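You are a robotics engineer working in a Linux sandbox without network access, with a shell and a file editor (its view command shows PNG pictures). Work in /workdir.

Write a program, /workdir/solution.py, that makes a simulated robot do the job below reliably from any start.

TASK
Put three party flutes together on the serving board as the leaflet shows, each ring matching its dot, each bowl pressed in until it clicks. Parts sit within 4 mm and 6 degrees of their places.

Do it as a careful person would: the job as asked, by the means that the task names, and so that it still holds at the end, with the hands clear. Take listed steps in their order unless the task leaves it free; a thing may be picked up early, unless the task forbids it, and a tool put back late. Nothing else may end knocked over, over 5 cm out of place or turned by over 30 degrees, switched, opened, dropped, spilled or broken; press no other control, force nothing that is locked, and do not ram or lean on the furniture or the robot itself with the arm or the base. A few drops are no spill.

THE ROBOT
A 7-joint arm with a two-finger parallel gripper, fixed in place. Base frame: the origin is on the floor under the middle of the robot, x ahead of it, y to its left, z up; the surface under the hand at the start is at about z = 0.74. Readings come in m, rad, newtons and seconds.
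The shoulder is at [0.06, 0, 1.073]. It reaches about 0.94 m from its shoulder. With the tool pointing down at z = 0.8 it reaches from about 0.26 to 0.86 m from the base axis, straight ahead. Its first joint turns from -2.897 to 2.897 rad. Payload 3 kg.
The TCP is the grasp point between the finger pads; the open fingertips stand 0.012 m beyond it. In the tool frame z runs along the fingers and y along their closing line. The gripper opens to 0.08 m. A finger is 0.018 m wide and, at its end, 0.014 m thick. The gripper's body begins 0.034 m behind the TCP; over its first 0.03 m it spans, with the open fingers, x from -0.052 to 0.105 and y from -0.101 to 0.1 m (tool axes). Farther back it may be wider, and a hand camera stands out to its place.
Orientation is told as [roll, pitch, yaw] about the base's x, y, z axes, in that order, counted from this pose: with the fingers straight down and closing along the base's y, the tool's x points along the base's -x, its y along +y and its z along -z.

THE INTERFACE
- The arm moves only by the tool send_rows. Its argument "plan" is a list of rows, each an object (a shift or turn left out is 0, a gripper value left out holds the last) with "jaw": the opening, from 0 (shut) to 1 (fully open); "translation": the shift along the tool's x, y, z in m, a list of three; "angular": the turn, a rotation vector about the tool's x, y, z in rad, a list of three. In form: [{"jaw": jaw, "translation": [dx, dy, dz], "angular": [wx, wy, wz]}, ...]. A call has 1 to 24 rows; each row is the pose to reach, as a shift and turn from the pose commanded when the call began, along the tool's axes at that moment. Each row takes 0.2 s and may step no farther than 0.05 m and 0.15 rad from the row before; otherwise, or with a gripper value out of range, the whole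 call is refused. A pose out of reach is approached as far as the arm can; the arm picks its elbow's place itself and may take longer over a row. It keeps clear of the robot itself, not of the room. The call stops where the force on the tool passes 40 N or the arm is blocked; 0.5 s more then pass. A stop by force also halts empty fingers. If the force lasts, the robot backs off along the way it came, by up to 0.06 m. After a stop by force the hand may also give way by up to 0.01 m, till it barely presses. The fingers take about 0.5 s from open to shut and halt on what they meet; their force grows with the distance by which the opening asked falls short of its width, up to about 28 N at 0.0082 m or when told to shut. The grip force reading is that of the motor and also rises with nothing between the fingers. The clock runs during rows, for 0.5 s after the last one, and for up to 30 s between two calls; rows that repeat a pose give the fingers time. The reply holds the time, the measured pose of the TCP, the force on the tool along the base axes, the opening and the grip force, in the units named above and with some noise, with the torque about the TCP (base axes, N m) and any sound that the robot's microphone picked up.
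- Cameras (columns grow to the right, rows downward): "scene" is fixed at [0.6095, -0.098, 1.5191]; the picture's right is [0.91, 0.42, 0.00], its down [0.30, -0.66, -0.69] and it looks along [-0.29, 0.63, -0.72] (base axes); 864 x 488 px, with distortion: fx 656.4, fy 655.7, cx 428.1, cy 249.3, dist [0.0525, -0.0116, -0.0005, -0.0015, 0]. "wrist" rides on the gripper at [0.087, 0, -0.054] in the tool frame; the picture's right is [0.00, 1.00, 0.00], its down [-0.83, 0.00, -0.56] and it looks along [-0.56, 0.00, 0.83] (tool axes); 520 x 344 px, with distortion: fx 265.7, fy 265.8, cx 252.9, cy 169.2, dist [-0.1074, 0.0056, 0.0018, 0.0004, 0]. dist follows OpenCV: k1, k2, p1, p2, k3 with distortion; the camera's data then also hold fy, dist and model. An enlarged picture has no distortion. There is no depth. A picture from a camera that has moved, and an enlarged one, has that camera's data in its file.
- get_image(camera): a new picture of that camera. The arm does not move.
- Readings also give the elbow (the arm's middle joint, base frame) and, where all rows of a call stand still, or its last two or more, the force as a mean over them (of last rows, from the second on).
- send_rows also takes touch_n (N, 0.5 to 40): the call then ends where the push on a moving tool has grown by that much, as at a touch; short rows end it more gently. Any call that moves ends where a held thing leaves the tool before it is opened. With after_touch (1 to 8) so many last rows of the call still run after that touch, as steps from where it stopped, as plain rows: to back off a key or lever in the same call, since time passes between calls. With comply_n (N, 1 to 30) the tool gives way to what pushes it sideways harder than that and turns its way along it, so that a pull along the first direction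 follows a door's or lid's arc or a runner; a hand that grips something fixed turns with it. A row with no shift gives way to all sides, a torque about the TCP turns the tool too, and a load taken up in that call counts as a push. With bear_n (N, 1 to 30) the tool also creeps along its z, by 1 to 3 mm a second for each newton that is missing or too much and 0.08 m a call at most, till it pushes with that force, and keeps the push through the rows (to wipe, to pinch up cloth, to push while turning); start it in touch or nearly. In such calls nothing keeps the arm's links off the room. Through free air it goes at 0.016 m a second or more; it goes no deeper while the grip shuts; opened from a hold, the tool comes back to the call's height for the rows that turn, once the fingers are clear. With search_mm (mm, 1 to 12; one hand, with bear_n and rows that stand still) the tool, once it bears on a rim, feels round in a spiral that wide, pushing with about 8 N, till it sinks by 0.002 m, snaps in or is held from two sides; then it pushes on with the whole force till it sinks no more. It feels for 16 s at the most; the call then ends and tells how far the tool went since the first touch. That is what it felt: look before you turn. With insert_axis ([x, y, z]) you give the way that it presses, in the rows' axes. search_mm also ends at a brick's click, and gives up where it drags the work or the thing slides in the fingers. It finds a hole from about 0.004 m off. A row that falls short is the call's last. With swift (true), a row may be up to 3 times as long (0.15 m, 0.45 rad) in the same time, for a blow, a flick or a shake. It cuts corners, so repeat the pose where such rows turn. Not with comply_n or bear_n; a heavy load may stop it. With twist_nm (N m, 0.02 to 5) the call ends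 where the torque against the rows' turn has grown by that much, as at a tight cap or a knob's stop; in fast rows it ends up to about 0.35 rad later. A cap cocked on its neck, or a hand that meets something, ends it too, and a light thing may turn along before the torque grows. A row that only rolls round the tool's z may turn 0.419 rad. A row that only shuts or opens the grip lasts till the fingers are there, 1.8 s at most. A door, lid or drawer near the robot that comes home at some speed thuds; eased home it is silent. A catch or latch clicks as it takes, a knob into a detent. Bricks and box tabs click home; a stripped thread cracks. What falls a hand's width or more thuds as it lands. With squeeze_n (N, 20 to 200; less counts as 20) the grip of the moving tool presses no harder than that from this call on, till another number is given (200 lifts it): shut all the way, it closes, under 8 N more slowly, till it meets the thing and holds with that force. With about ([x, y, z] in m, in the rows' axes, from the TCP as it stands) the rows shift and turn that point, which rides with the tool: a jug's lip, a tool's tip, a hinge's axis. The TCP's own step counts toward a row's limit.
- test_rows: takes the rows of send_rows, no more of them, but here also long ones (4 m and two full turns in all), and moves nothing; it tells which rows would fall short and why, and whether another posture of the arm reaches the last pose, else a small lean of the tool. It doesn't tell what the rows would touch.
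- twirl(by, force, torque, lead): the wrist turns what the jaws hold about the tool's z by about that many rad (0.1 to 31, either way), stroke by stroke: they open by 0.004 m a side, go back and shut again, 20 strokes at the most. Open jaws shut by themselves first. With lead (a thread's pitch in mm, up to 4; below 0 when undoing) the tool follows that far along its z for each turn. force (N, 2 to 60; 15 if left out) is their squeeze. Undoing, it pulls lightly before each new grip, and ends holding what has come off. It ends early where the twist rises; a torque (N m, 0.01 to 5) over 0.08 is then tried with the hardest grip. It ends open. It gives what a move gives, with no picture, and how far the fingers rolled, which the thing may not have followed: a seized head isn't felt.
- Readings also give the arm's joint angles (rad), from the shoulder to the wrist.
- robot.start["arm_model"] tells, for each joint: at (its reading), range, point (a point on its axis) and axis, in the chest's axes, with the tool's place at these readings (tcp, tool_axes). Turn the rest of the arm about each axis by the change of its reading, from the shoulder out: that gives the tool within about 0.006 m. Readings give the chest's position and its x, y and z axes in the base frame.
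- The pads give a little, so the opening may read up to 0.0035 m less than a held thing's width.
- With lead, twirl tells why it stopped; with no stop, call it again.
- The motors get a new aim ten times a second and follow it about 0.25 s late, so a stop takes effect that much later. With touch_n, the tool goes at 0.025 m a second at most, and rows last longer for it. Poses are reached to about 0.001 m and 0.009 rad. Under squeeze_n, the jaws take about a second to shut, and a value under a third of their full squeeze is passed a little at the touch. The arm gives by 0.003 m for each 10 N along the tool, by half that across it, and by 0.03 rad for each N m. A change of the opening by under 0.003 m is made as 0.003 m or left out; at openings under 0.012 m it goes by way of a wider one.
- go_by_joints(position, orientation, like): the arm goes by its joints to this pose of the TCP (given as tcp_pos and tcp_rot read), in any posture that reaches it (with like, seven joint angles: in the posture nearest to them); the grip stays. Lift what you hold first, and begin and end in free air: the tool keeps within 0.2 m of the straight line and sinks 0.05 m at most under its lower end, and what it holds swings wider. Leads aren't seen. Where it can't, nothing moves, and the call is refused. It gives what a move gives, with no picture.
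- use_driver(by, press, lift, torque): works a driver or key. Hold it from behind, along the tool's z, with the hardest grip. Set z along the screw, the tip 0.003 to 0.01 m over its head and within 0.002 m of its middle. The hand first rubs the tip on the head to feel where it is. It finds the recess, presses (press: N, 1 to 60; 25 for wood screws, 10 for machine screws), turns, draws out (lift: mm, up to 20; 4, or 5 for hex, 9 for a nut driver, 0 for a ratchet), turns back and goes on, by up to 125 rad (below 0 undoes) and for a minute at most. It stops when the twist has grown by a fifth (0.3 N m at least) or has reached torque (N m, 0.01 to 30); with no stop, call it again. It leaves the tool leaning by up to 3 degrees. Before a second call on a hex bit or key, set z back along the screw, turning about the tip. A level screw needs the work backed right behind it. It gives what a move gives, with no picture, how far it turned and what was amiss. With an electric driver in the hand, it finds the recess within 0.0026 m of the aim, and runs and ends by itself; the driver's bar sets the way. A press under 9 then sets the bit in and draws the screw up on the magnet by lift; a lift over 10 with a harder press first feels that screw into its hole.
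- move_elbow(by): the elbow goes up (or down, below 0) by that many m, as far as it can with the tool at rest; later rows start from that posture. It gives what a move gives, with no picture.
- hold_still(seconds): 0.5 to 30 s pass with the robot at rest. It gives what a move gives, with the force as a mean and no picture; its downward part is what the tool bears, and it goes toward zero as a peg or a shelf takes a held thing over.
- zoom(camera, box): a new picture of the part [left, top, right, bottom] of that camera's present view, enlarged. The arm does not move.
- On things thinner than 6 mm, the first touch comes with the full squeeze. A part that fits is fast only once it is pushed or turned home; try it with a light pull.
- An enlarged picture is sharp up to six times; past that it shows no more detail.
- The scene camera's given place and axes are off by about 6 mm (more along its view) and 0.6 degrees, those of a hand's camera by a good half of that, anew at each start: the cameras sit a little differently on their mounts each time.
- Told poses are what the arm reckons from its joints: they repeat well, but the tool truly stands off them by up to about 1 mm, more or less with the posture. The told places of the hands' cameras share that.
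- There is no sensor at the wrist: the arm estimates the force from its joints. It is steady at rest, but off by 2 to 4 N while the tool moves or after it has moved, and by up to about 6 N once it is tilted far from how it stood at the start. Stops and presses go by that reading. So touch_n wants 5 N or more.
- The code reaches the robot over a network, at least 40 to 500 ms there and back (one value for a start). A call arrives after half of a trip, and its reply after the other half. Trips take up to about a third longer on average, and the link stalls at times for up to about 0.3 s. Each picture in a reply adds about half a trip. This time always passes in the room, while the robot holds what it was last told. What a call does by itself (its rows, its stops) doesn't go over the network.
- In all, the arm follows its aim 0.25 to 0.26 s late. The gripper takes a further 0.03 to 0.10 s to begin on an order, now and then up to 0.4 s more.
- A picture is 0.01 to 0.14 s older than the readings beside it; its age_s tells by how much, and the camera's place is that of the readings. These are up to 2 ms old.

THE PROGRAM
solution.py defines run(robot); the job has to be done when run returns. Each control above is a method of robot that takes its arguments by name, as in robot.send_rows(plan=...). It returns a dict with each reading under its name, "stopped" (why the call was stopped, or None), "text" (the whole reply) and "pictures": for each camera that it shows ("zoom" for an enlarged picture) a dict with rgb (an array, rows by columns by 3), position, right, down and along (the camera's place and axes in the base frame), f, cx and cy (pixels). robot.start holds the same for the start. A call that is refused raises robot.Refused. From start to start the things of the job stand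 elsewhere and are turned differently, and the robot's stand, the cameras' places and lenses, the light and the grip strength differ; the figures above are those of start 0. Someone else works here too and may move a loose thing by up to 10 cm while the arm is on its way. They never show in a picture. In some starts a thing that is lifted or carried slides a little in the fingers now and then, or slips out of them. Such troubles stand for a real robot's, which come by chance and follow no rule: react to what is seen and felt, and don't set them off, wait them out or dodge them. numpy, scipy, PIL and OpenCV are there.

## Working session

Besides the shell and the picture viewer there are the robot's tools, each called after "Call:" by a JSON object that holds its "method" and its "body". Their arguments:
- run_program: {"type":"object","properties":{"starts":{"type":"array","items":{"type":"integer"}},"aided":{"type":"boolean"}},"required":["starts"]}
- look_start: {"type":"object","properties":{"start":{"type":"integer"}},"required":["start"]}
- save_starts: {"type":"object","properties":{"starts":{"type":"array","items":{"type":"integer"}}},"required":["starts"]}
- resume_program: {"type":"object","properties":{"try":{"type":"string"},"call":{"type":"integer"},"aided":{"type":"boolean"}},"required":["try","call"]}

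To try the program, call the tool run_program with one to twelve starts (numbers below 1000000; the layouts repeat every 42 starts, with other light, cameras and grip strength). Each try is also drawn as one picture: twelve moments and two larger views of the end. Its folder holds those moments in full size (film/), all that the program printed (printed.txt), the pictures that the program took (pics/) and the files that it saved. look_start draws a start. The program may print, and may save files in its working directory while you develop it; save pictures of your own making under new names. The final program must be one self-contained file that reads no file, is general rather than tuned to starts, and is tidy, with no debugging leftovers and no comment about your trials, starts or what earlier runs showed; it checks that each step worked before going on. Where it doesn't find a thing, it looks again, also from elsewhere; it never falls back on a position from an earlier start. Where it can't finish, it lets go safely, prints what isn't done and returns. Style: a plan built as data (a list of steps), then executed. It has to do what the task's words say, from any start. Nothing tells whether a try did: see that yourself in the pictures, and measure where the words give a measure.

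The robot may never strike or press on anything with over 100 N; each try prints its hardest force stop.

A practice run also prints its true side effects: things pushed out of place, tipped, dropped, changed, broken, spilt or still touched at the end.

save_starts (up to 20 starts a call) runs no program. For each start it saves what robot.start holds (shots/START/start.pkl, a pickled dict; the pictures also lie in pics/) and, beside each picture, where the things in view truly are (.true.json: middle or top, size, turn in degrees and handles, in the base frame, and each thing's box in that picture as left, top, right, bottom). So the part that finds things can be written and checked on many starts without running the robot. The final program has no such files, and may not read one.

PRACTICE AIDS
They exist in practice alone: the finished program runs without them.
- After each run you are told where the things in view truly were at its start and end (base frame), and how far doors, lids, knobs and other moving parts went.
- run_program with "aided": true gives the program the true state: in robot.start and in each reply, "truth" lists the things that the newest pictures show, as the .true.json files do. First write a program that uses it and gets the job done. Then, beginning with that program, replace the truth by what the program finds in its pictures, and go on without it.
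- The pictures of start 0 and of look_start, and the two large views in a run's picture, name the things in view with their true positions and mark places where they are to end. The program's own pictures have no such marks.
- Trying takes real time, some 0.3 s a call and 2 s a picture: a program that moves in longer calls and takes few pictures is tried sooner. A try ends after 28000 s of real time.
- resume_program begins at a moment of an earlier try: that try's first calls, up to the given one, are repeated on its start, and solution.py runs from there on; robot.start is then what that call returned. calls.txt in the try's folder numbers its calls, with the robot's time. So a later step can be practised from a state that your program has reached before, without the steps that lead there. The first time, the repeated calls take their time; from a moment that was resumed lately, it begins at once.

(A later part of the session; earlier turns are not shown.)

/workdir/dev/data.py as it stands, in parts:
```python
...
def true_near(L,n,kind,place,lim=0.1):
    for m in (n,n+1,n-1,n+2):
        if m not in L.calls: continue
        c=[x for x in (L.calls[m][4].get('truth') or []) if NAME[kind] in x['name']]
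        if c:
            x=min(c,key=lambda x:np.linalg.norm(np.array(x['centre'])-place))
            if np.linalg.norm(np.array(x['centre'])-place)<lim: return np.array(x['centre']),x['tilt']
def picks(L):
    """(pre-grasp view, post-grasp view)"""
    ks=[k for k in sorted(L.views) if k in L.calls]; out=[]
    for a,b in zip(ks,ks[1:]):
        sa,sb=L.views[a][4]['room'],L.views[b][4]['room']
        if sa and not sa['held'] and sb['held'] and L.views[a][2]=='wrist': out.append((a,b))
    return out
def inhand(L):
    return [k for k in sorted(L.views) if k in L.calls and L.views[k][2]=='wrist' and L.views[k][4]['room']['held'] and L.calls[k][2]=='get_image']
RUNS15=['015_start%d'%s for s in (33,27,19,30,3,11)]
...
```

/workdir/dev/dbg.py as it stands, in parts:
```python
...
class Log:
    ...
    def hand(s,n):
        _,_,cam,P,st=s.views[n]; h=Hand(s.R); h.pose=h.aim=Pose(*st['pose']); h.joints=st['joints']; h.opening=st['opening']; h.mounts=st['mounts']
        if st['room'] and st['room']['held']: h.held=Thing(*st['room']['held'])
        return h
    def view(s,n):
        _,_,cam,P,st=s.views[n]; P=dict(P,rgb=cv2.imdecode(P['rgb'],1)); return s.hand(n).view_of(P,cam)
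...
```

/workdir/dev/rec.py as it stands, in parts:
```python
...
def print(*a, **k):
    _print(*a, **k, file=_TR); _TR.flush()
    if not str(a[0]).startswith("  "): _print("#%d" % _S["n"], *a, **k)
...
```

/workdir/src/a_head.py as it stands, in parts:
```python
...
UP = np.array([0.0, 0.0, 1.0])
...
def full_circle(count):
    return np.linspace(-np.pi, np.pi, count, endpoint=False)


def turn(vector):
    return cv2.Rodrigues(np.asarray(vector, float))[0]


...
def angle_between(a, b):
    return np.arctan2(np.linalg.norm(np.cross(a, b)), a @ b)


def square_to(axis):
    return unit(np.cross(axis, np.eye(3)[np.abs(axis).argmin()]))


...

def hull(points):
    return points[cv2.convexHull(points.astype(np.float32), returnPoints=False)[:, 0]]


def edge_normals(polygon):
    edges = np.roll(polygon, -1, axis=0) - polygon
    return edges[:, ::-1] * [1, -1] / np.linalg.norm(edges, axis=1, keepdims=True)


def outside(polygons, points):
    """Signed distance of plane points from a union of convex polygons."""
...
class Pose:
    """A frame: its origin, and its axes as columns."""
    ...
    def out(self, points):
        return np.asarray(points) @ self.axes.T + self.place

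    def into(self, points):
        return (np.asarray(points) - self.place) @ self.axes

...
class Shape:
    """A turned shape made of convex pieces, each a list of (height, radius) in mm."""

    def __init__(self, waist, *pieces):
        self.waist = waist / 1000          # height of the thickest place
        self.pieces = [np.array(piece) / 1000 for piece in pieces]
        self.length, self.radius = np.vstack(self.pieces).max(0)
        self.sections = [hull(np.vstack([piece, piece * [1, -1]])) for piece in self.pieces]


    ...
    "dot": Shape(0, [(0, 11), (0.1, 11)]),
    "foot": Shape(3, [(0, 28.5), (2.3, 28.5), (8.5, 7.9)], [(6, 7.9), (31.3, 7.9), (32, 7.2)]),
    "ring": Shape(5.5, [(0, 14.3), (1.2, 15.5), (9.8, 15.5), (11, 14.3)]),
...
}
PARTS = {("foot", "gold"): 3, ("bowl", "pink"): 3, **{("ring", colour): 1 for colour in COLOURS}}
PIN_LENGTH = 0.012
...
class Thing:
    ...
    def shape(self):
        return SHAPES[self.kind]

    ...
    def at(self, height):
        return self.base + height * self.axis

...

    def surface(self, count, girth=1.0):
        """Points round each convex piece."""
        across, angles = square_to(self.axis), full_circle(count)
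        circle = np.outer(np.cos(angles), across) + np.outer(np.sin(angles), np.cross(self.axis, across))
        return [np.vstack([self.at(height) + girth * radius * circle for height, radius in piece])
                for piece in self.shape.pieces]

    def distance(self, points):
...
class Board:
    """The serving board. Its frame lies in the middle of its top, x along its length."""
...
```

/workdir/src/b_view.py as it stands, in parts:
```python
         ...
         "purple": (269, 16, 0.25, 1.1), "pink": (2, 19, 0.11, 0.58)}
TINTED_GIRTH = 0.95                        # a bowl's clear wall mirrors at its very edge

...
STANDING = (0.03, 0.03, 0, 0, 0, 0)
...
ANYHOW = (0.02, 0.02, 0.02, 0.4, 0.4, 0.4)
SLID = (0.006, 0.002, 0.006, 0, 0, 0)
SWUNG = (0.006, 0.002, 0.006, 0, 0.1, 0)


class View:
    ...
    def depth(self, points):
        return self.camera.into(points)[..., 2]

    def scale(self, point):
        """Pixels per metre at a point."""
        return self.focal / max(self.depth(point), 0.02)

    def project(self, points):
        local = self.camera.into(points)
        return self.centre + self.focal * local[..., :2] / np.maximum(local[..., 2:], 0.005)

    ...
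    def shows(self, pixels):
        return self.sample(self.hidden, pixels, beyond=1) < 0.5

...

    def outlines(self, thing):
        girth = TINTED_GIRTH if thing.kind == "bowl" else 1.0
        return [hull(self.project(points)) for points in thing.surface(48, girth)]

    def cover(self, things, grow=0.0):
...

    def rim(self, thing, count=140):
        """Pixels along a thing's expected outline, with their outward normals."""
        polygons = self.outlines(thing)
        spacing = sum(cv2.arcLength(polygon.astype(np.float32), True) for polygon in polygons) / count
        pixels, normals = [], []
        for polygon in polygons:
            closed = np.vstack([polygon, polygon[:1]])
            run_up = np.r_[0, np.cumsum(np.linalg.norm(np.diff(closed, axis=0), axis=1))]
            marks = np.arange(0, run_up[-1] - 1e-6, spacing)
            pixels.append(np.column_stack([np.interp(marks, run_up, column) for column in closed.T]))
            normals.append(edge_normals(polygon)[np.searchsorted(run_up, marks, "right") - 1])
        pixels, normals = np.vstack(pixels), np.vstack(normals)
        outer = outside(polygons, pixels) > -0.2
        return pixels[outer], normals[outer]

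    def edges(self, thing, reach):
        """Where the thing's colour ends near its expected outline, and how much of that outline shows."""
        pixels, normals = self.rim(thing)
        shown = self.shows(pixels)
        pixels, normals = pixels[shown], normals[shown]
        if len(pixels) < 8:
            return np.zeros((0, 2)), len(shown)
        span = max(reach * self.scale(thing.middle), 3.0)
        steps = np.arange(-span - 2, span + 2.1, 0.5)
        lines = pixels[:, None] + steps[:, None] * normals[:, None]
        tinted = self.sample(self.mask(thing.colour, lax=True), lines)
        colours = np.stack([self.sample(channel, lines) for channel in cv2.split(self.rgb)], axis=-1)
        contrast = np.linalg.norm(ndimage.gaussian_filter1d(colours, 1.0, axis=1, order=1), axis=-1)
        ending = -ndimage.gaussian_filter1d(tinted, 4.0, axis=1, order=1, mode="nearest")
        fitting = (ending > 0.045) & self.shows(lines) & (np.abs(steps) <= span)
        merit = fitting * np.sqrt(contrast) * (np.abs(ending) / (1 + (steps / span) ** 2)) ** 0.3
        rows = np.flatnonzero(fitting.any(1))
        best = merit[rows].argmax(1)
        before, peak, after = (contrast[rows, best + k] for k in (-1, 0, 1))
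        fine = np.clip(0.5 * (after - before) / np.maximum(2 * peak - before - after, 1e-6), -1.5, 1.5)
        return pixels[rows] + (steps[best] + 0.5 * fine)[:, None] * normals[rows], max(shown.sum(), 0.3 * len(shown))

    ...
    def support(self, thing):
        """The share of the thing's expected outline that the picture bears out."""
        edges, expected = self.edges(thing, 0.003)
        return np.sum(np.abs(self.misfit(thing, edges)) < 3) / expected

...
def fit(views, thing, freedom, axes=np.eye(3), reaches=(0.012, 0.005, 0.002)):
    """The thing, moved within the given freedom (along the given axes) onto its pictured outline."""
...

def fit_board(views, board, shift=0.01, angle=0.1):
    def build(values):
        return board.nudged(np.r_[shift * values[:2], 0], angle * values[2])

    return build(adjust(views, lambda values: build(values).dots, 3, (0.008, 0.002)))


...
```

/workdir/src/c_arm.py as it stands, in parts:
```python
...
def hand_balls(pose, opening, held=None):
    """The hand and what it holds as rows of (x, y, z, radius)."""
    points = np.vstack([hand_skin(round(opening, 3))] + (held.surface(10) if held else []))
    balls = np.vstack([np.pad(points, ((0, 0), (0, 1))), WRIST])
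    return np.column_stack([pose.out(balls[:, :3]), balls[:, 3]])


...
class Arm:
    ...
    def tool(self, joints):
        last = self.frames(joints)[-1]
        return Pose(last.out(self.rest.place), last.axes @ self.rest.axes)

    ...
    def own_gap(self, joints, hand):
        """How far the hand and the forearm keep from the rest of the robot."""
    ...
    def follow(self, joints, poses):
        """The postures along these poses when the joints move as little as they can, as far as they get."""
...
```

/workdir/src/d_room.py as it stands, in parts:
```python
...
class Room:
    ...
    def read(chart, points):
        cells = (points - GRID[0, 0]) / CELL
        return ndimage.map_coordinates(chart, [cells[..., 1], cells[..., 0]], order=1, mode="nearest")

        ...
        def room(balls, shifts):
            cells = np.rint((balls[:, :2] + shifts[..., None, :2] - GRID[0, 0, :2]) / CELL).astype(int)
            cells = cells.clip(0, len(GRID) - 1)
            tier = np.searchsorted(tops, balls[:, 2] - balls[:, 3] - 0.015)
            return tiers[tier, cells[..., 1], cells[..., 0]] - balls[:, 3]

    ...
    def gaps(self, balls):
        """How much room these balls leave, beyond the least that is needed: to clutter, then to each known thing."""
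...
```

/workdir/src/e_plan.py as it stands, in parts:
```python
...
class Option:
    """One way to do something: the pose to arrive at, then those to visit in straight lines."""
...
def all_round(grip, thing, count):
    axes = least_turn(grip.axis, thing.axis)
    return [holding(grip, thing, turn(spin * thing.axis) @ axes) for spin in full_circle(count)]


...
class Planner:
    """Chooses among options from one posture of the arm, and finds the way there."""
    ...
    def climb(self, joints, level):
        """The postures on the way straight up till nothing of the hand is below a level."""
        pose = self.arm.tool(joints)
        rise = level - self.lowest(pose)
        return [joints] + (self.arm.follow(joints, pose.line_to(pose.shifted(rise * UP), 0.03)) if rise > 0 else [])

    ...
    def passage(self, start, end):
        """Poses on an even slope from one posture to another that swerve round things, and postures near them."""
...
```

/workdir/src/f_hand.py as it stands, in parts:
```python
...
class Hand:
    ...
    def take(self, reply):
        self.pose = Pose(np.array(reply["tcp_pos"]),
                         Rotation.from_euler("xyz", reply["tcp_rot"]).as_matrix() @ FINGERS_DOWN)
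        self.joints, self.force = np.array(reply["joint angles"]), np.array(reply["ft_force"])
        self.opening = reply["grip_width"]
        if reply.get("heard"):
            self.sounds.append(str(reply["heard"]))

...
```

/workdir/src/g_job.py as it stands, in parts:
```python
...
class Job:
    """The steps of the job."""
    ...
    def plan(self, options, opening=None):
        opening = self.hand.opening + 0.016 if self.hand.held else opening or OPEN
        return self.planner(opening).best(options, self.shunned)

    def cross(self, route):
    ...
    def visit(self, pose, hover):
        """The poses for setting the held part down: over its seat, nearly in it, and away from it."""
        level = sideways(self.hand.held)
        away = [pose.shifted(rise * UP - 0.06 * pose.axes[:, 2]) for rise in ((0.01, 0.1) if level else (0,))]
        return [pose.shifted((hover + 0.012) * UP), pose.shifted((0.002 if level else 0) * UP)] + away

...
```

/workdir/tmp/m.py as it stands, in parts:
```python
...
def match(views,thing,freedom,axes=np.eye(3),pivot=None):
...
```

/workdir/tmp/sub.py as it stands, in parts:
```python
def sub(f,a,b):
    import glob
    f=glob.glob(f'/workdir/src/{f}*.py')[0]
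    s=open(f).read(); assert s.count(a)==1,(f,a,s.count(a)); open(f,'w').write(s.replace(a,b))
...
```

```bash
cd /workdir && cat > tmp/t11.py <<'E'
exec(open('dev/data.py').read())
L=Log('015_start3'); room=L.room(212); h=L.hand(212)
job=Job.__new__(Job); job.hand=h; job.room=room; job.shunned=[]
seat=room.board.seat('ring','purple')
_r=Planner.route
def rr(self,option,goal,level,dearest):
    r=_r(self,option,goal,level,dearest)
    if level==0.03 or r:
        rise,top=self.climb(self.joints,level),self.climb(goal,level)[-1]; poses,postures=self.passage(rise[-1],top); path=self.arm.follow(rise[-1],poses)
        print('goal',goal.round(2),'cost %.2f'%(dearest-0.6),level,'rows',len(path),len(poses),path[-1].round(2),'gaps',self.gaps(path,self.held).round(3)[[0,1,3,-1]],'ends',self.gaps([rise[-1],top],self.held).round(3)[-1],'->',r and r.by_joints)
    return r
Planner.route=rr
for n in (210,221,223):
    h.take(L.calls[n][4]); print(n)
    r=job.plan([Option(0,job.visit(p,0.029),seat) for p in all_round(h.held,seat,48)])
    if r and r.by_joints:
        for q in r.crossing[-5:]: print('   ',q.round(2),h.arm.tool(q).place.round(3),round(h.arm.own_gap(q,hand_balls(h.arm.tool(q),0.04)),3))
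E
python3 tmp/t11.py
```

```text
210
goal [-0.69  0.3   0.87  2.66  2.45 -0.36  0.17] cost 3.69 0.03 rows 29 41 [ 0.89  0.37 -0.49  2.52  0.79  0.21  2.02] gaps [0.058 0.029 0.03  0.144] ends 0.055 -> None
goal [-0.68  0.3   0.87  2.66  2.45 -0.36  1.21] cost 3.69 0.03 rows 22 40 [ 0.43  0.39 -0.38  2.44  1.24  0.21  1.87] gaps [0.061 0.029 0.034 0.163] ends 0.078 -> None
goal [-0.69  0.3   0.87  2.66  2.45 -0.36  0.69] cost 3.70 0.03 rows 26 43 [ 0.65  0.41 -0.33  2.43  1.03  0.14  1.98] gaps [0.057 0.029 0.029 0.164] ends 0.079 -> None
goal [ 0.68  0.3  -0.87  2.66 -2.45 -0.36 -0.29] cost 3.74 0.03 rows 52 54 [-0.17 -0.01  0.3   3.    0.01  0.14 -2.5 ] gaps [0.039 0.029 0.029 0.018] ends 0.068 -> None
goal [-0.69  0.3   0.87  2.66  2.45 -0.36 -1.8 ] cost 3.75 0.03 rows 34 36 [ 0.86 -0.01 -0.74  3.01 -0.05  0.14  0.69] gaps [0.065 0.029 0.032 0.018] ends 0.038 -> None
goal [ 0.69  0.3  -0.88  2.66 -2.44 -0.36 -0.7 ] cost 3.77 0.03 rows 52 54 [-0.09 -0.01  0.23  3.    0.01  0.14 -2.89] gaps [0.076 0.029 0.027 0.018] ends 0.071 -> None
goal [ 0.69  0.3  -0.88  2.66 -2.44 -0.36 -1.22] cost 3.78 0.03 rows 51 55 [-0.1   0.01  0.35  2.98 -0.03  0.15 -3.25] gaps [0.076 0.029 0.024 0.025] ends 0.072 -> None
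goal [-0.69  0.3   0.87  2.67  2.45 -0.36 -2.32] cost 3.79 0.03 rows 35 37 [ 0.72 -0.01 -0.6   3.01 -0.04  0.14  0.16] gaps [0.05  0.029 0.038 0.018] ends 0.027 -> None
goal [-0.68  0.3   0.86  2.66  2.46 -0.36 -0.24] cost 3.79 0.03 rows 29 37 [ 1.03  0.17 -0.57  2.81  0.58  0.14  1.96] gaps [0.055 0.029 0.031 0.073] ends 0.028 -> None
goal [ 0.66  0.29 -0.83  2.66 -2.48 -0.36 -1.57] cost 3.81 0.03 rows 51 56 [-0.15  0.04  0.43  2.94 -0.11  0.16 -3.54] gaps [0.076 0.029 0.023 0.036] ends 0.044 -> None
goal [ 0.66  0.29 -0.83  2.66 -2.48 -0.36 -1.57] cost 3.81 0.12 rows 47 52 [ 0.4  -0.09 -0.13  2.93 -0.04  0.31 -3.62] gaps [0.058 0.092 0.073 0.041] ends 0.044 -> True
    [ 1.3   0.7  -1.27  2.33 -1.88 -0.44 -0.46] [0.521 0.089 0.859] 0.113
    [ 1.18  0.59 -1.12  2.28 -2.13 -0.49 -0.7 ] [0.497 0.106 0.856] 0.133
    [ 1.1   0.46 -0.99  2.34 -2.38 -0.52 -0.94] [0.435 0.109 0.852] 0.135
    [ 1.02  0.38 -0.93  2.44 -2.52 -0.55 -1.2 ] [0.376 0.08  0.847] 0.124
    [ 0.88  0.23 -1.03  2.64 -2.66 -0.43 -1.36] [0.323 0.    0.845] 0.044
221
goal [ 0.68  0.3  -0.87  2.66 -2.45 -0.36 -0.29] cost 3.56 0.03 rows 12 14 [ 0.09 -0.03  0.04  3.01  0.01  0.16 -2.49] gaps [0.176 0.063 0.044 0.018] ends 0.068 -> True
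    [ 0.84  0.29 -0.78  2.51 -1.42  0.04 -0.8 ] [0.532 0.073 0.849] 0.074
    [ 1.17  0.64 -1.13  2.33 -2.02 -0.53 -0.19] [0.478 0.095 0.836] 0.118
    [ 0.89  0.49 -0.85  2.4  -2.38 -0.54 -0.06] [0.396 0.073 0.821] 0.123
    [ 0.68  0.3  -0.87  2.66 -2.45 -0.36 -0.29] [ 0.323 -0.     0.816] 0.068
223
goal [ 0.68  0.3  -0.87  2.66 -2.45 -0.36 -0.29] cost 3.56 0.03 rows 12 14 [-0.03 -0.02  0.17  3.01  0.02  0.16 -2.5 ] gaps [0.188 0.062 0.043 0.018] ends 0.068 -> True
    [ 0.83  0.31 -0.78  2.51 -1.53  0.01 -0.71] [0.522 0.07  0.841] 0.073
    [ 1.11  0.61 -1.06  2.33 -2.06 -0.52 -0.18] [0.471 0.098 0.83 ] 0.12
    [ 0.89  0.49 -0.85  2.4  -2.38 -0.53 -0.07] [0.396 0.073 0.819] 0.123
    [ 0.68  0.3  -0.87  2.66 -2.45 -0.36 -0.29] [ 0.323 -0.     0.816] 0.068
```

```bash
cd /workdir && cat > tmp/mv.py <<'E'
# when things that are not held moved (aided runs)
exec(open('dev/data.py').read())
for run in sys.argv[1:]:
    L=Log(run); seen=set(); print('==',run); pos=None
    for n in sorted(L.calls):
        r=L.calls[n][4]
        if r.get('tcp_pos'): pos=np.array(r['tcp_pos']); w=r['grip_width']
        for x in r.get('truth') or []:
            c=np.array(x['centre'])
            if x['name']=='serving board': key=(x['name'],tuple((c/0.002).round()),x['yaw']//2)
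            elif 'foot' in x['name'] and x['tilt']>1 and np.linalg.norm(c-pos)>0.03: key=(x['name'],x['tilt']//3)
            else: continue
            if key not in seen: seen.add(key); print(n,L.calls[n][2],L.calls[n][3] if L.calls[n][2]!='go_by_joints' else '',x['name'],c,x['yaw'],x['tilt'],'tcp',pos,w)
E
python3 tmp/mv.py 015_start33 015_start30 015_start3 | cut -c1-170; python3 - <<'E'
exec(open('/workdir/dev/data.py').read())
for d in sorted(glob.glob('/workdir/runs/01[345]*')):
    L=Log(os.path.basename(d)); Q=np.array([c[4]['joint angles'] for c in L.calls.values() if c[4].get('joint angles')]); print(os.path.basename(d),Q.min(0).round(2),Q.max(0).round(2))
E
```

```text
== 015_start33
1 send_rows {} serving board [0.602 0.104 0.749] 93.0 0 tcp [0.4225 0.4134 1.1427] 0.0799
391 send_rows {} flute foot [0.591 0.1   0.773] 55.0 10 tcp [0.593  0.0429 0.8986] 0.0437
== 015_start30
1 send_rows {} serving board [0.456 0.055 0.749] 115.0 0 tcp [0.4572 0.3735 1.142 ] 0.08
423 send_rows {} flute foot [0.445 0.051 0.769] 65.0 3 tcp [0.4478 0.0546 0.8668] 0.0592
954 send_rows {} serving board [0.436 0.036 0.749] 105.0 0 tcp [ 0.5231 -0.0104  0.8955] 0.0435
954 send_rows {} flute foot [0.523 0.02  0.798] -159.0 14 tcp [ 0.5231 -0.0104  0.8955] 0.0435
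== 015_start3
1 send_rows {} serving board [0.408 0.021 0.749] -174.0 0 tcp [ 0.5265 -0.2694  1.1423] 0.08
013_start5 [-1.08 -0.42 -2.    1.11 -0.52  0.11 -2.92] [2.57 1.11 1.01 2.81 2.03 2.03 1.37]
014_start16 [-1.54 -0.94 -0.25  0.99 -2.83  0.36 -3.57] [0.69 1.19 2.15 2.86 2.83 1.8  1.61]
014_start2 [-0.06 -0.35 -0.51  1.13 -1.45 -0.04 -3.6 ] [1.35 1.15 0.95 2.72 2.32 2.21 1.42]
014_start27 [-0.18 -0.18 -0.85  0.87 -2.59  0.32 -3.49] [1.76 1.3  1.4  2.69 2.55 1.9  1.39]
014_start30 [-0.58 -0.56 -1.14  0.8  -1.39  0.01 -3.62] [1.56 1.   0.9  3.   2.26 2.26 1.64]
014_start33 [-1.65 -0.91 -1.09  0.59 -2.84  0.16 -3.06] [1.34 1.19 2.17 2.73 2.47 1.82 1.34]
014_start7 [ 0.44 -0.21 -0.9   1.   -2.33  0.14 -3.6 ] [1.41 1.22 0.39 2.75 2.28 2.06 1.41]
015_start11 [-1.56 -0.66 -0.53  1.32 -2.28 -0.06 -3.62] [0.79 1.01 2.07 2.99 2.09 2.02 1.75]
015_start19 [-0.55 -0.42 -1.3   1.13 -2.08  0.36 -3.01] [2.11 1.48 1.16 2.8  2.   2.27 1.98]
015_start27 [ 0.   -0.02 -0.3   0.88 -2.28  0.31 -3.16] [1.39 1.25 1.18 2.69 2.53 2.09 1.38]
015_start3 [-1.02 -0.6  -2.1   1.2  -1.76 -0.5  -3.58] [2.21 0.89 1.18 2.88 2.78 2.02 1.51]
015_start30 [-1.22 -0.6  -1.22  0.96 -1.86  0.05 -3.58] [1.26 1.06 0.78 2.81 2.14 2.37 1.53]
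015_start33 [-0.36 -0.2  -1.21  1.07 -0.42  0.15 -3.  ] [1.29 1.17 0.16 2.71 2.52 2.1  1.35]
```

```bash
cd /workdir && cat tmp/sub.py && cp -r src tmp/src_015 && cat > tmp/e1.py <<'E'
exec(open('tmp/sub.py').read())
sub('a_','''def hull(points):
    return points[cv2.convexHull(points.astype(np.float32), returnPoints=False)[:, 0]]
''','''def hull_order(points):
    return cv2.convexHull(points.astype(np.float32), returnPoints=False)[:, 0]


def hull(points):
    return points[hull_order(points)]
''')
sub('a_','''    """A turned shape made of convex pieces, each a list of (height, radius) in mm."""

    def __init__(self, waist, *pieces):
        self.waist = waist / 1000          # height of the thickest place
''','''    """A turned shape made of convex pieces, each a list of (height, radius) in mm."""

    def __init__(self, waist, *pieces, creases=()):
        self.waist = waist / 1000                  # height of the thickest place
        self.creases = np.array(creases) / 1000    # circles that show within the outline
''')
s=open('src/a_head.py').read(); a=s.index('    "foot": Shape(3'); b=s.index('PARTS = {')
s=s[:a]+'''    "foot": Shape(3, [(0, 27.5), (2.2, 28.5), (8.5, 7.8)], [(6, 7.8), (31.3, 7.8), (32, 7.1)], creases=[(32, 5.5)]),
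    "ring": Shape(5.5, [(0, 13.8), (1.6, 15.5), (9.4, 15.5), (11, 13.8)], creases=[(11, 9.5)]),
    "bowl": Shape(45, [(0, 22.2), (12, 23.5), (30, 24), (50, 23.8), (60, 23.2), (70, 21.4), (80, 18.7),
                       (90, 15.6), (106, 5.3)],
                  [(104, 5.3), (131.5, 5.3)],
                  [(130.6, 5.3), (136.4, 6.7), (140, 6.7)],
                  [(138, 3.7), (150.5, 3.7), (152, 2.3)],
                  creases=[(0, 22.2), (3, 22.5), (106, 5.3), (140, 6.7)]),
}
'''+s[b:]; open('src/a_head.py','w').write(s)
sub('a_','''    def surface(self, count, girth=1.0):
        """Points round each convex piece."""
        across, angles = square_to(self.axis), full_circle(count)
        circle = np.outer(np.cos(angles), across) + np.outer(np.sin(angles), np.cross(self.axis, across))
        return [np.vstack([self.at(height) + girth * radius * circle for height, radius in piece])
                for piece in self.shape.pieces]
''','''    def circles(self, sizes, count):
        """Points round the axis for each (height, radius)."""
        across, angles = square_to(self.axis), full_circle(count)
        circle = np.outer(np.cos(angles), across) + np.outer(np.sin(angles), np.cross(self.axis, across))
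        return [self.at(height) + radius * circle for height, radius in sizes]

    def surface(self, count, girth=1.0):
        """Points round each convex piece."""
        return [np.vstack(self.circles(piece * [1, girth], count)) for piece in self.shape.pieces]
''')
sub('b_','TINTED_GIRTH = 0.95 ','TINTED_GIRTH = 0.96 ')
sub('b_','''SLID = (0.006, 0.002, 0.006, 0, 0, 0)
SWUNG = (0.006, 0.002, 0.006, 0, 0.1, 0)
''','''NEARBY = (0.004, 0.004, 0.0003, 0, 0, 0.03)
SLID = (0.002, 0.0007, 0.006, 0.003, 0.005, 0)     # in the fingers, which close along y; z is the part's axis
SWUNG = (0.005, 0.0007, 0.007, 0.003, 0.15, 0)
''')
sub('b_','''    def outlines(self, thing):
        girth = TINTED_GIRTH if thing.kind == "bowl" else 1.0
        return [hull(self.project(points)) for points in thing.surface(48, girth)]
''','''    def loops(self, thing, tinted=True):
        """For each convex piece of a thing, the points on it that make its outline, or that of its colour."""
        girth = TINTED_GIRTH if tinted and thing.kind == "bowl" else 1.0
        return [points[hull_order(self.project(points))] for points in thing.surface(48, girth)]

    def outlines(self, thing):
        return [self.project(loop) for loop in self.loops(thing)]
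''')
s=open('src/b_view.py').read(); a=s.index('    def rim(self'); b=s.index('    def edges(self')
s=s[:a]+'''    def trace(self, loops, count, creases=()):
        """Points spread along the common outline of loops and along creases, with their normals in the picture."""
        polygons = [self.project(loop) for loop in (*loops, *creases)]
        spacing = sum(cv2.arcLength(polygon.astype(np.float32), True) for polygon in polygons) / count
        points, normals = [], []
        for index, (loop, polygon) in enumerate(zip((*loops, *creases), polygons)):
            run_up = np.r_[0, np.cumsum(np.linalg.norm(np.roll(polygon, -1, axis=0) - polygon, axis=1))]
            marks = np.arange(0, run_up[-1] - 1e-6, spacing)
            spots = np.column_stack([np.interp(marks, run_up, np.r_[column, column[0]]) for column in loop.T])
            kept = (outside(polygons[:len(loops)], self.project(spots)) > -0.2) | (index >= len(loops))
            points.append(spots[kept])
            normals.append(edge_normals(polygon)[np.searchsorted(run_up, marks[kept], "right") - 1])
        return np.vstack(points), np.vstack(normals)

    def rim(self, thing, count=140):
        """Pixels along a thing's expected outline, with their outward normals."""
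        points, normals = self.trace(self.loops(thing), count)
        return self.project(points), normals

    @cached_property
    def grain(self):
        """How sharply the colour changes at each pixel, as a vector at twice the angle of that change."""
        slopes = 8 * (cv2.Scharr(self.rgb, -1, 1, 0) + 1j * cv2.Scharr(self.rgb, -1, 0, 1))
        grain = (slopes ** 2).sum(2) / ((np.abs(slopes) ** 2).sum(2) + 1) ** 0.75 * (1 - self.hidden)
        return np.dstack([grain.real, grain.imag]).astype(np.float32)

    def agreement(self, points, normals, blur):
        """For each row of points on a contour, how well they lie on edges that run the same way."""
        pixels = self.project(points).astype(np.float32)
        grain = cv2.remap(cv2.GaussianBlur(self.grain, (0, 0), blur), pixels, None, cv2.INTER_LINEAR)
        twice = (normals @ [1, 1j]) ** 2
        return (grain[..., 0] * twice.real + grain[..., 1] * twice.imag).mean(-1)

'''+s[b:]; open('src/b_view.py','w').write(s)
sub('b_','''def fit_board(views''','''def match(view, thing, freedom, frame, crowd=1500):
    """The thing, moved in a frame so that all its contours lie on the picture's edges, and how well they do.

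    This is finer than a fit to the thing's colour. A crowd of trial moves is bred from its best members
    while the picture is made ever sharper.
    """
    def moves(trials):
        spins = Rotation.from_rotvec((trials * freedom)[:, 3:] @ frame.axes.T).as_matrix()
        return frame.out((trials * freedom)[:, :3]) - spins @ frame.place, spins

    dice = np.random.default_rng(0)
    best = Pose(np.zeros(3), np.eye(3))
    trials = dice.normal(size=(2 * crowd, 6)) * dice.uniform(0, 1.5, (2 * crowd, 1))
    for blur in (4, 3, 2, 1.4, 1, 0.6, 0.3):
        moved = thing.moved(best)
        points, normals = view.trace(view.loops(moved, tinted=False), 400, moved.circles(thing.shape.creases, 48))
        shifts, spins = moves(trials)
        scores = view.agreement(best.into(points) @ spins.transpose(0, 2, 1) + shifts[:, None], normals, blur)
        order = np.argsort(-scores / np.prod(1 + trials ** 2, axis=1) ** 0.04)[:40]
        best = Pose(shifts[order[0]], spins[order[0]])
        a, b, c = trials[dice.choice(order, (3, crowd))]
        trials = np.vstack([trials[order], a + 0.6 * (b - c) + 0.02 * blur * dice.normal(size=(crowd, 6))])
    return thing.moved(best), scores[order[0]]


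def fit_board(views''')
E
python3 tmp/e1.py && cat > tmp/t10.py <<'E'
exec(open('dev/data.py').read())
from multiprocessing import Pool
cv2.setNumThreads(1)
SL=0.006;SZ=0.001;TI=0;CR=4000
exec(sys.argv[2] if len(sys.argv)>2 else '')
def job(run):
    L=Log(run); out=[]; rng=np.random.default_rng(1)
    for a,b in picks(L) if not TI else ():
        h=L.hand(b); est=h.load; tr=true_near(L,a,est.kind,est.at(est.shape.length/2))
        if not tr or tr[1]%180 or tr[0][2]>0.82: continue
        est=replace(est,axis=UP,base=np.r_[est.base[:2],L.views[a][4]['room']['table']]); v=L.view(a)
        m,s=match(v,fit([v],est,STANDING),NEARBY,Pose(est.middle,np.eye(3))); 
        out.append(('pre',est.kind,run,a,((m.at(m.shape.length/2)-tr[0])@h.pose.axes*1000).round(1),round(s,2),1))
    for n in inhand(L):
        h=L.hand(n); est=h.load; tr=true_near(L,n,est.kind,est.at(est.shape.length/2))
        if not tr or tr[1]%180>1: continue
        if est.kind=='bowl' and L.calls[n+1][3].get('box')!=[128,0,378,200]: continue
        if est.kind!='bowl' and n in dict(picks(L)).values(): continue
        true=replace(est,base=tr[0]-est.axis*est.shape.length/2)
        A=np.column_stack([np.cross(h.pose.axes[:,1],est.axis),h.pose.axes[:,1],est.axis]); F=Pose(h.pose.place,A)
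        R=turn(A[:,1]*rng.uniform(-TI,TI))
        est=replace(true,base=true.base+A@[rng.normal()*SZ,0,rng.uniform(-SL,SL)]).moved(Pose(F.place-R@F.place,R)); v=L.view(n)
        t=time.process_time(); (m,s),(m2,s2)=match(v,est,SLID,F),match(v,est,SWUNG,F,CR)
        if s2>1.15*s: m=m2
        e=m.shape.length if m.kind=='bowl' else 0
        out.append(('held',est.kind,run,n,((m.at(e)-true.at(e))@A*1000).round(1),round(max(s,s2),2),round(s2/s,2),time.process_time()-t))
    return out
with Pool(2) as p: R=sum(p.map(job,RUNS15),[])
for key in sorted({r[:2] for r in R}):
    S=[r for r in R if r[:2]==key]; E=np.array([r[4] for r in S])
    print(key,len(S),'mean',E.mean(0).round(2),'std',E.std(0).round(2),'max',np.abs(E).max(0),'score',np.percentile([r[5] for r in S],[0,50,100]),'ratio',np.percentile([r[6] for r in S],[0,50,90,100]),S[0][7:])
    if sys.argv[1] in key:
        for run in RUNS15: print('    ',run,*['%.1f(%.2f)'%(r[4][0],r[6]) for r in S if r[2]==run])
E
export OMP_NUM_THREADS=1; python3 tmp/t10.py bowl;  python3 tmp/t10.py held "TI=0.25;SZ=0.003"
```

```text
def sub(f,a,b):
    import glob
    f=glob.glob(f'/workdir/src/{f}*.py')[0]
    s=open(f).read(); assert s.count(a)==1,(f,a,s.count(a)); open(f,'w').write(s.replace(a,b))
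def between(f,a,z,b):
    import glob
    f=glob.glob(f'/workdir/src/{f}*.py')[0]
    s=open(f).read(); assert s.count(a)==1,(f,a,s.count(a)); i=s.index(a); j=s.index(z,i+1); open(f,'w').write(s[:i]+b+s[j:])
('held', 'bowl') 30 mean [-0.6  -0.02 -0.43] std [0.99 0.5  0.66] max [2.8 1.3 2.1] score [1.06 1.53 1.99] ratio [0.94  1.02  1.061 1.12 ] (0.8149777669999994,)
     015_start33 -0.7(1.05) -1.6(1.05) -0.9(1.00) -0.9(1.01)
     015_start27 0.4(0.99) 1.4(1.03) -1.0(1.11) 1.4(1.03) -0.5(1.03) 1.1(1.00) 0.0(1.00) 0.0(1.02) 0.9(1.01)
     015_start19 -0.8(1.04) -0.7(1.03) -1.3(1.06)
     015_start30 -0.8(0.98) -2.8(1.03) -2.0(1.06) -2.1(1.05) -0.5(1.02) -0.2(1.00) -0.5(1.07) -1.2(0.94) -0.9(1.01)
     015_start3 -1.6(1.01) 0.4(1.00)
     015_start11 -1.4(1.12) -0.4(1.01) -0.7(1.01)
('held', 'foot') 18 mean [-1.14  0.19  0.39] std [0.59 0.32 0.59] max [2.2 1.  1.8] score [3.09 3.75 4.34] ratio [1.    1.01  1.043 1.08 ] (0.7676473110000002,)
('held', 'ring') 18 mean [ 0.01  0.12 -0.  ] std [0.44 0.33 0.74] max [0.9 0.7 1.3] score [2.46  3.765 4.67 ] ratio [0.97  1.015 1.033 1.05 ] (0.9185056449999998,)
('pre', 'bowl') 19 mean [ 0.05 -0.38 -0.48] std [0.56 0.55 1.35] max [0.9 1.6 3.6] score [2.36 2.81 3.27] ratio [1. 1. 1. 1.] ()
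     015_start33 -0.1(1.00) -0.0(1.00) -0.1(1.00)
     015_start27 0.8(1.00) 0.9(1.00) 0.8(1.00) 0.8(1.00)
     015_start19 -0.1(1.00)
     015_start30 -0.2(1.00) -0.2(1.00) -0.2(1.00) -0.3(1.00) -0.2(1.00)
     015_start3 0.4(1.00) 0.5(1.00)
     015_start11 -0.8(1.00) 0.7(1.00) -0.8(1.00) -0.9(1.00)
('pre', 'foot') 18 mean [-0.06  0.08  0.04] std [0.46 0.52 0.55] max [1.1 0.9 0.9] score [5.14  6.095 7.01 ] ratio [1. 1. 1. 1.] ()
('pre', 'ring') 19 mean [ 0.05  0.19 -0.45] std [0.38 0.65 0.57] max [0.8 1.5 1.4] score [3.73 4.31 5.06] ratio [1. 1. 1. 1.] ()
('held', 'bowl') 30 mean [-1.56 -0.04 -0.6 ] std [2.41 0.5  0.69] max [7.5 1.3 2.1] score [1.11 1.53 1.99] ratio [0.98  1.465 1.821 2.37 ] (0.9020154929999995,)
     015_start33 -3.2(1.51) -6.3(1.27) -1.5(1.51) -1.3(1.60)
     015_start27 -0.4(1.23) 1.7(1.39) -7.5(1.92) 1.0(1.46) -0.8(1.05) 1.3(2.37) -0.8(2.12) -3.8(1.79) 1.7(1.03)
     015_start19 3.8(1.30) -0.6(1.32) -4.1(1.80)
     015_start30 -1.1(1.49) -3.7(1.43) -3.0(1.15) -2.5(1.47) -0.5(0.98) -0.1(1.63) -0.1(1.81) -1.1(1.42) 0.2(1.05)
     015_start3 -2.4(1.53) -0.7(1.23)
     015_start11 -4.4(1.52) -4.2(1.22) -2.3(1.58)
('held', 'foot') 18 mean [-1.2   0.2   0.43] std [0.74 0.32 0.58] max [2.4 1.  1.8] score [3.09 3.74 4.34] ratio [1.    1.505 1.73  1.93 ] (0.702971952,)
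     015_start33 -0.7(1.01) -0.8(1.70) -2.4(1.62)
     015_start27 -1.5(1.00) -1.7(1.80) -1.3(1.49)
     015_start19 -0.6(1.04) -1.7(1.63) 0.1(1.23)
     015_start30 -0.4(1.00) -0.8(1.58) -0.6(1.52)
     015_start3 -2.2(1.00) -2.1(1.93) -1.8(1.53)
     015_start11 -1.5(1.02) -1.7(1.64) 0.1(1.38)
('held', 'ring') 18 mean [ 1.61  0.13 -0.84] std [1.2  0.33 0.99] max [4.5 0.7 3.1] score [2.46 3.76 4.67] ratio [1.    1.1   1.488 1.66 ] (0.9028425370000002,)
     015_start33 1.4(1.36) 3.3(1.07) 1.2(1.00)
     015_start27 1.1(1.38) 3.5(1.08) 0.4(1.00)
     015_start19 1.4(1.53) 0.9(1.15) 1.0(1.02)
     015_start30 0.1(1.66) 1.1(1.23) 1.1(1.12)
     015_start3 1.3(1.47) 3.0(1.06) -0.1(1.00)
     015_start11 2.2(1.38) 4.5(1.07) 1.5(1.01)
```

```bash
cd /workdir && cat > tmp/e1.py <<'E'
exec(open('tmp/sub.py').read())
sub('a_','[(0, 27.5), (2.2, 28.5), (8.5, 7.8)]','[(0, 27.4), (2.1, 28.7), (8.5, 7.8)]')
sub('b_','for blur in (4, 3, 2, 1.4, 1, 0.6, 0.3):','for blur in np.geomspace(3.5, 0.3, 14):')
sub('b_','''        shifts, spins = moves(trials)
        scores = view.agreement(best.into(points) @ spins.transpose(0, 2, 1) + shifts[:, None], normals, blur)
''','''        shown = view.shows(view.project(points))
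        if shown.sum() < 40:
            return thing, 0.0
        shifts, spins = moves(trials)
        points = best.into(points[shown]) @ spins.transpose(0, 2, 1) + shifts[:, None]
        scores = view.agreement(points, normals[shown], blur)
''')
E
python3 tmp/e1.py; export OMP_NUM_THREADS=1; python3 tmp/t10.py x "CR=1500";  python3 tmp/t10.py bowl "TI=0.25;SZ=0.003;CR=1500"; python3 tmp/t10.py x "SHAPES['foot']=Shape(3, [(0, 27.5), (2.1, 28.3), (8.5, 7.8)], [(6, 7.8), (31.3, 7.8), (32, 7.1)], creases=[(32, 5.5)]);CR=1500" | grep foot
```

```text
('held', 'bowl') 30 mean [-0.49 -0.03 -0.35] std [0.9  0.48 0.6 ] max [2.1 1.3 2. ] score [2.09  2.655 3.49 ] ratio [0.94  1.015 1.064 1.15 ] (0.4811195100000001,)
('held', 'foot') 18 mean [-1.04  0.16  0.31] std [0.72 0.33 0.58] max [2.4 1.  1.7] score [4.76 5.57 6.41] ratio [1.    1.01  1.043 1.1  ] (0.3991211069999996,)
('held', 'ring') 18 mean [-0.07  0.12  0.03] std [0.44 0.32 0.75] max [0.9 0.7 1.3] score [3.14 4.91 5.84] ratio [0.95  1.01  1.033 1.04 ] (0.6177480270000002,)
('pre', 'bowl') 19 mean [ 0.06 -0.39 -0.51] std [0.55 0.55 1.39] max [0.9 1.6 3.7] score [2.36 2.81 3.27] ratio [1. 1. 1. 1.] ()
('pre', 'foot') 18 mean [-0.17  0.06  0.07] std [0.46 0.5  0.55] max [1.  0.9 1. ] score [5.16  6.105 6.99 ] ratio [1. 1. 1. 1.] ()
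('pre', 'ring') 19 mean [ 0.05  0.19 -0.45] std [0.38 0.65 0.58] max [0.8 1.5 1.4] score [3.73 4.31 5.06] ratio [1. 1. 1. 1.] ()
('held', 'bowl') 30 mean [-1.93 -0.01 -0.5 ] std [2.6  0.49 0.69] max [8.  1.3 2.1] score [2.1   2.655 3.5  ] ratio [1.03  1.355 2.12  2.77 ] (0.48951709700000023,)
     015_start33 -3.1(1.39) -4.6(1.16) -1.2(1.85) -1.2(1.35)
     015_start27 -1.5(1.38) 1.5(1.16) -1.5(2.77) 1.1(1.39) -0.8(1.07) 1.2(2.64) -0.6(1.72) -4.0(1.53) 1.0(1.17)
     015_start19 3.6(1.35) -5.0(1.11) -4.0(1.95)
     015_start30 -0.8(1.79) -6.4(1.15) -1.3(2.30) -2.4(1.61) 0.3(1.03) -0.5(1.36) -3.2(1.66) -1.2(1.30) 0.3(1.18)
     015_start3 -2.4(1.32) -6.9(1.06)
     015_start11 -4.1(1.18) -8.0(1.11) -2.2(2.10)
('held', 'foot') 18 mean [-0.99  0.15  0.39] std [0.76 0.33 0.59] max [2.2 1.  1.8] score [4.76  5.555 6.42 ] ratio [1.01  1.475 1.824 2.03 ] (0.407538572,)
('held', 'ring') 18 mean [ 1.52  0.12 -0.79] std [1.27 0.32 1.02] max [4.5 0.7 3.1] score [3.14 4.9  5.82] ratio [1.    1.11  1.521 1.77 ] (0.6008191119999999,)
('held', 'foot') 18 mean [-1.38  0.21  0.62] std [0.61 0.33 0.56] max [2.5 1.1 1.9] score [4.95 5.92 6.93] ratio [1.    1.005 1.02  1.05 ] (0.38293238400000007,)
('pre', 'foot') 18 mean [-0.02  0.11  0.01] std [0.45 0.52 0.56] max [1.2 0.9 0.9] score [5.06  5.925 6.9  ] ratio [1. 1. 1. 1.] ()
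```

```bash
cd /workdir && cat > tmp/t12.py <<'E'
exec(open('dev/data.py').read())
import re
rows=[]
for run in RUNS15:
    L=Log(run)
    for m in re.finditer(r"#(\d+)-\d+ .*sits\(view, \('(\w+)', '(\w+)'\)\) -> (\w+)",open(L.dir+'/trace.txt').read()):
        n=int(m[1]); 
        if m[4]=='False' or (run.endswith('30') and n>500): continue
        v=L.view(n); st=L.views[n][4]['room']; seat=Board(Pose(*st['board'][:2]),st['board'][2]).seat(m[2],m[3])
        out=[]
        for seen in (fit([v],seat,ANYHOW),match(v,seat,(0.002,0.002,0.002,0.03,0.03,0),Pose(seat.middle,np.eye(3)))[0]):
            aside=np.linalg.norm(v.project(seen.middle)-v.project(seat.middle))/v.scale(seat.middle)
            out+=[aside*1000,np.linalg.norm(seen.middle-seat.middle)*1000,np.degrees(angle_between(seen.axis,seat.axis)),v.support(seen)]
        rows.append((m[2],v.depth(seat.middle)<0.22,run,n,m[4],np.round(out,2)))
for key in sorted({r[:2] for r in rows}):
    S=[r for r in rows if r[:2]==key]; E=np.array([r[5] for r in S if r[4]=='True']); print(key,len(E),'\n  med',np.median(E,0),'\n  max',E.max(0),'\n  min',E.min(0))
    for r in S:
        if r[4]!='True': print('   ',r[2:])
E
OMP_NUM_THREADS=1 python3 tmp/t12.py
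```

```text
('bowl', np.False_) 2 
  med [2.29  7.095 2.985 0.735 1.385 1.715 1.69  0.56 ] 
  max [2.39 8.38 3.19 0.84 1.57 2.31 2.98 0.59] 
  min [2.19 5.81 2.78 0.63 1.2  1.12 0.4  0.53]
    ('015_start30', 373, 'None', array([4.34, 4.19, 0.94, 0.77, 0.88, 0.85, 1.18, 0.62]))
    ('015_start30', 477, 'None', array([5.46, 5.11, 2.47, 0.77, 0.99, 0.96, 1.22, 0.65]))
    ('015_start30', 477, 'None', array([3.53, 3.93, 1.25, 0.61, 0.31, 2.08, 1.71, 0.29]))
('bowl', np.True_) 16 
  med [1.245 5.175 1.31  0.99  1.06  2.14  0.77  0.96 ] 
  max [2.06 8.71 3.47 1.   2.21 3.15 1.19 1.  ] 
  min [0.75 2.31 0.33 0.79 0.42 0.77 0.21 0.8 ]
    ('015_start33', 354, 'None', array([19.38, 28.73, 10.39,  0.75,  3.9 ,  5.3 ,  0.46,  0.09]))
    ('015_start30', 471, 'None', array([113.85,  78.11,  21.85,   0.45,  14.33,  14.45,   1.63,   0.04]))
('foot', np.False_) 24 
  med [ 0.775 11.76   1.965  0.905  0.575  0.81   0.43   0.915] 
  max [ 1.73 15.5   8.48  1.    1.61  1.95  0.66  1.  ] 
  min [0.12 3.21 0.5  0.62 0.18 0.53 0.05 0.62]
('foot', np.True_) 17 
  med [1.48 6.4  0.57 0.85 0.91 1.16 1.33 0.63] 
  max [2.11 7.12 2.98 0.91 1.48 2.23 3.23 0.88] 
  min [0.71 3.85 0.23 0.72 0.18 0.71 0.24 0.41]
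    ('015_start19', 122, 'None', array([3.04, 6.31, 0.68, 0.83, 1.59, 2.5 , 0.44, 0.64]))
('ring', np.False_) 21 
  med [ 1.23  4.32 12.97  0.69  1.98  1.97  0.12  0.64] 
  max [ 6.72 14.36 96.83  0.78 12.22 12.11  1.05  0.77] 
  min [0.55 0.89 0.43 0.53 0.37 0.36 0.02 0.09]
('ring', np.True_) 17 
  med [0.94 1.17 1.42 0.76 2.53 2.57 0.15 0.29] 
  max [1.76 1.86 4.51 0.8  3.32 3.88 0.35 0.8 ] 
  min [0.01 0.42 0.87 0.65 0.09 0.17 0.04 0.2 ]
```

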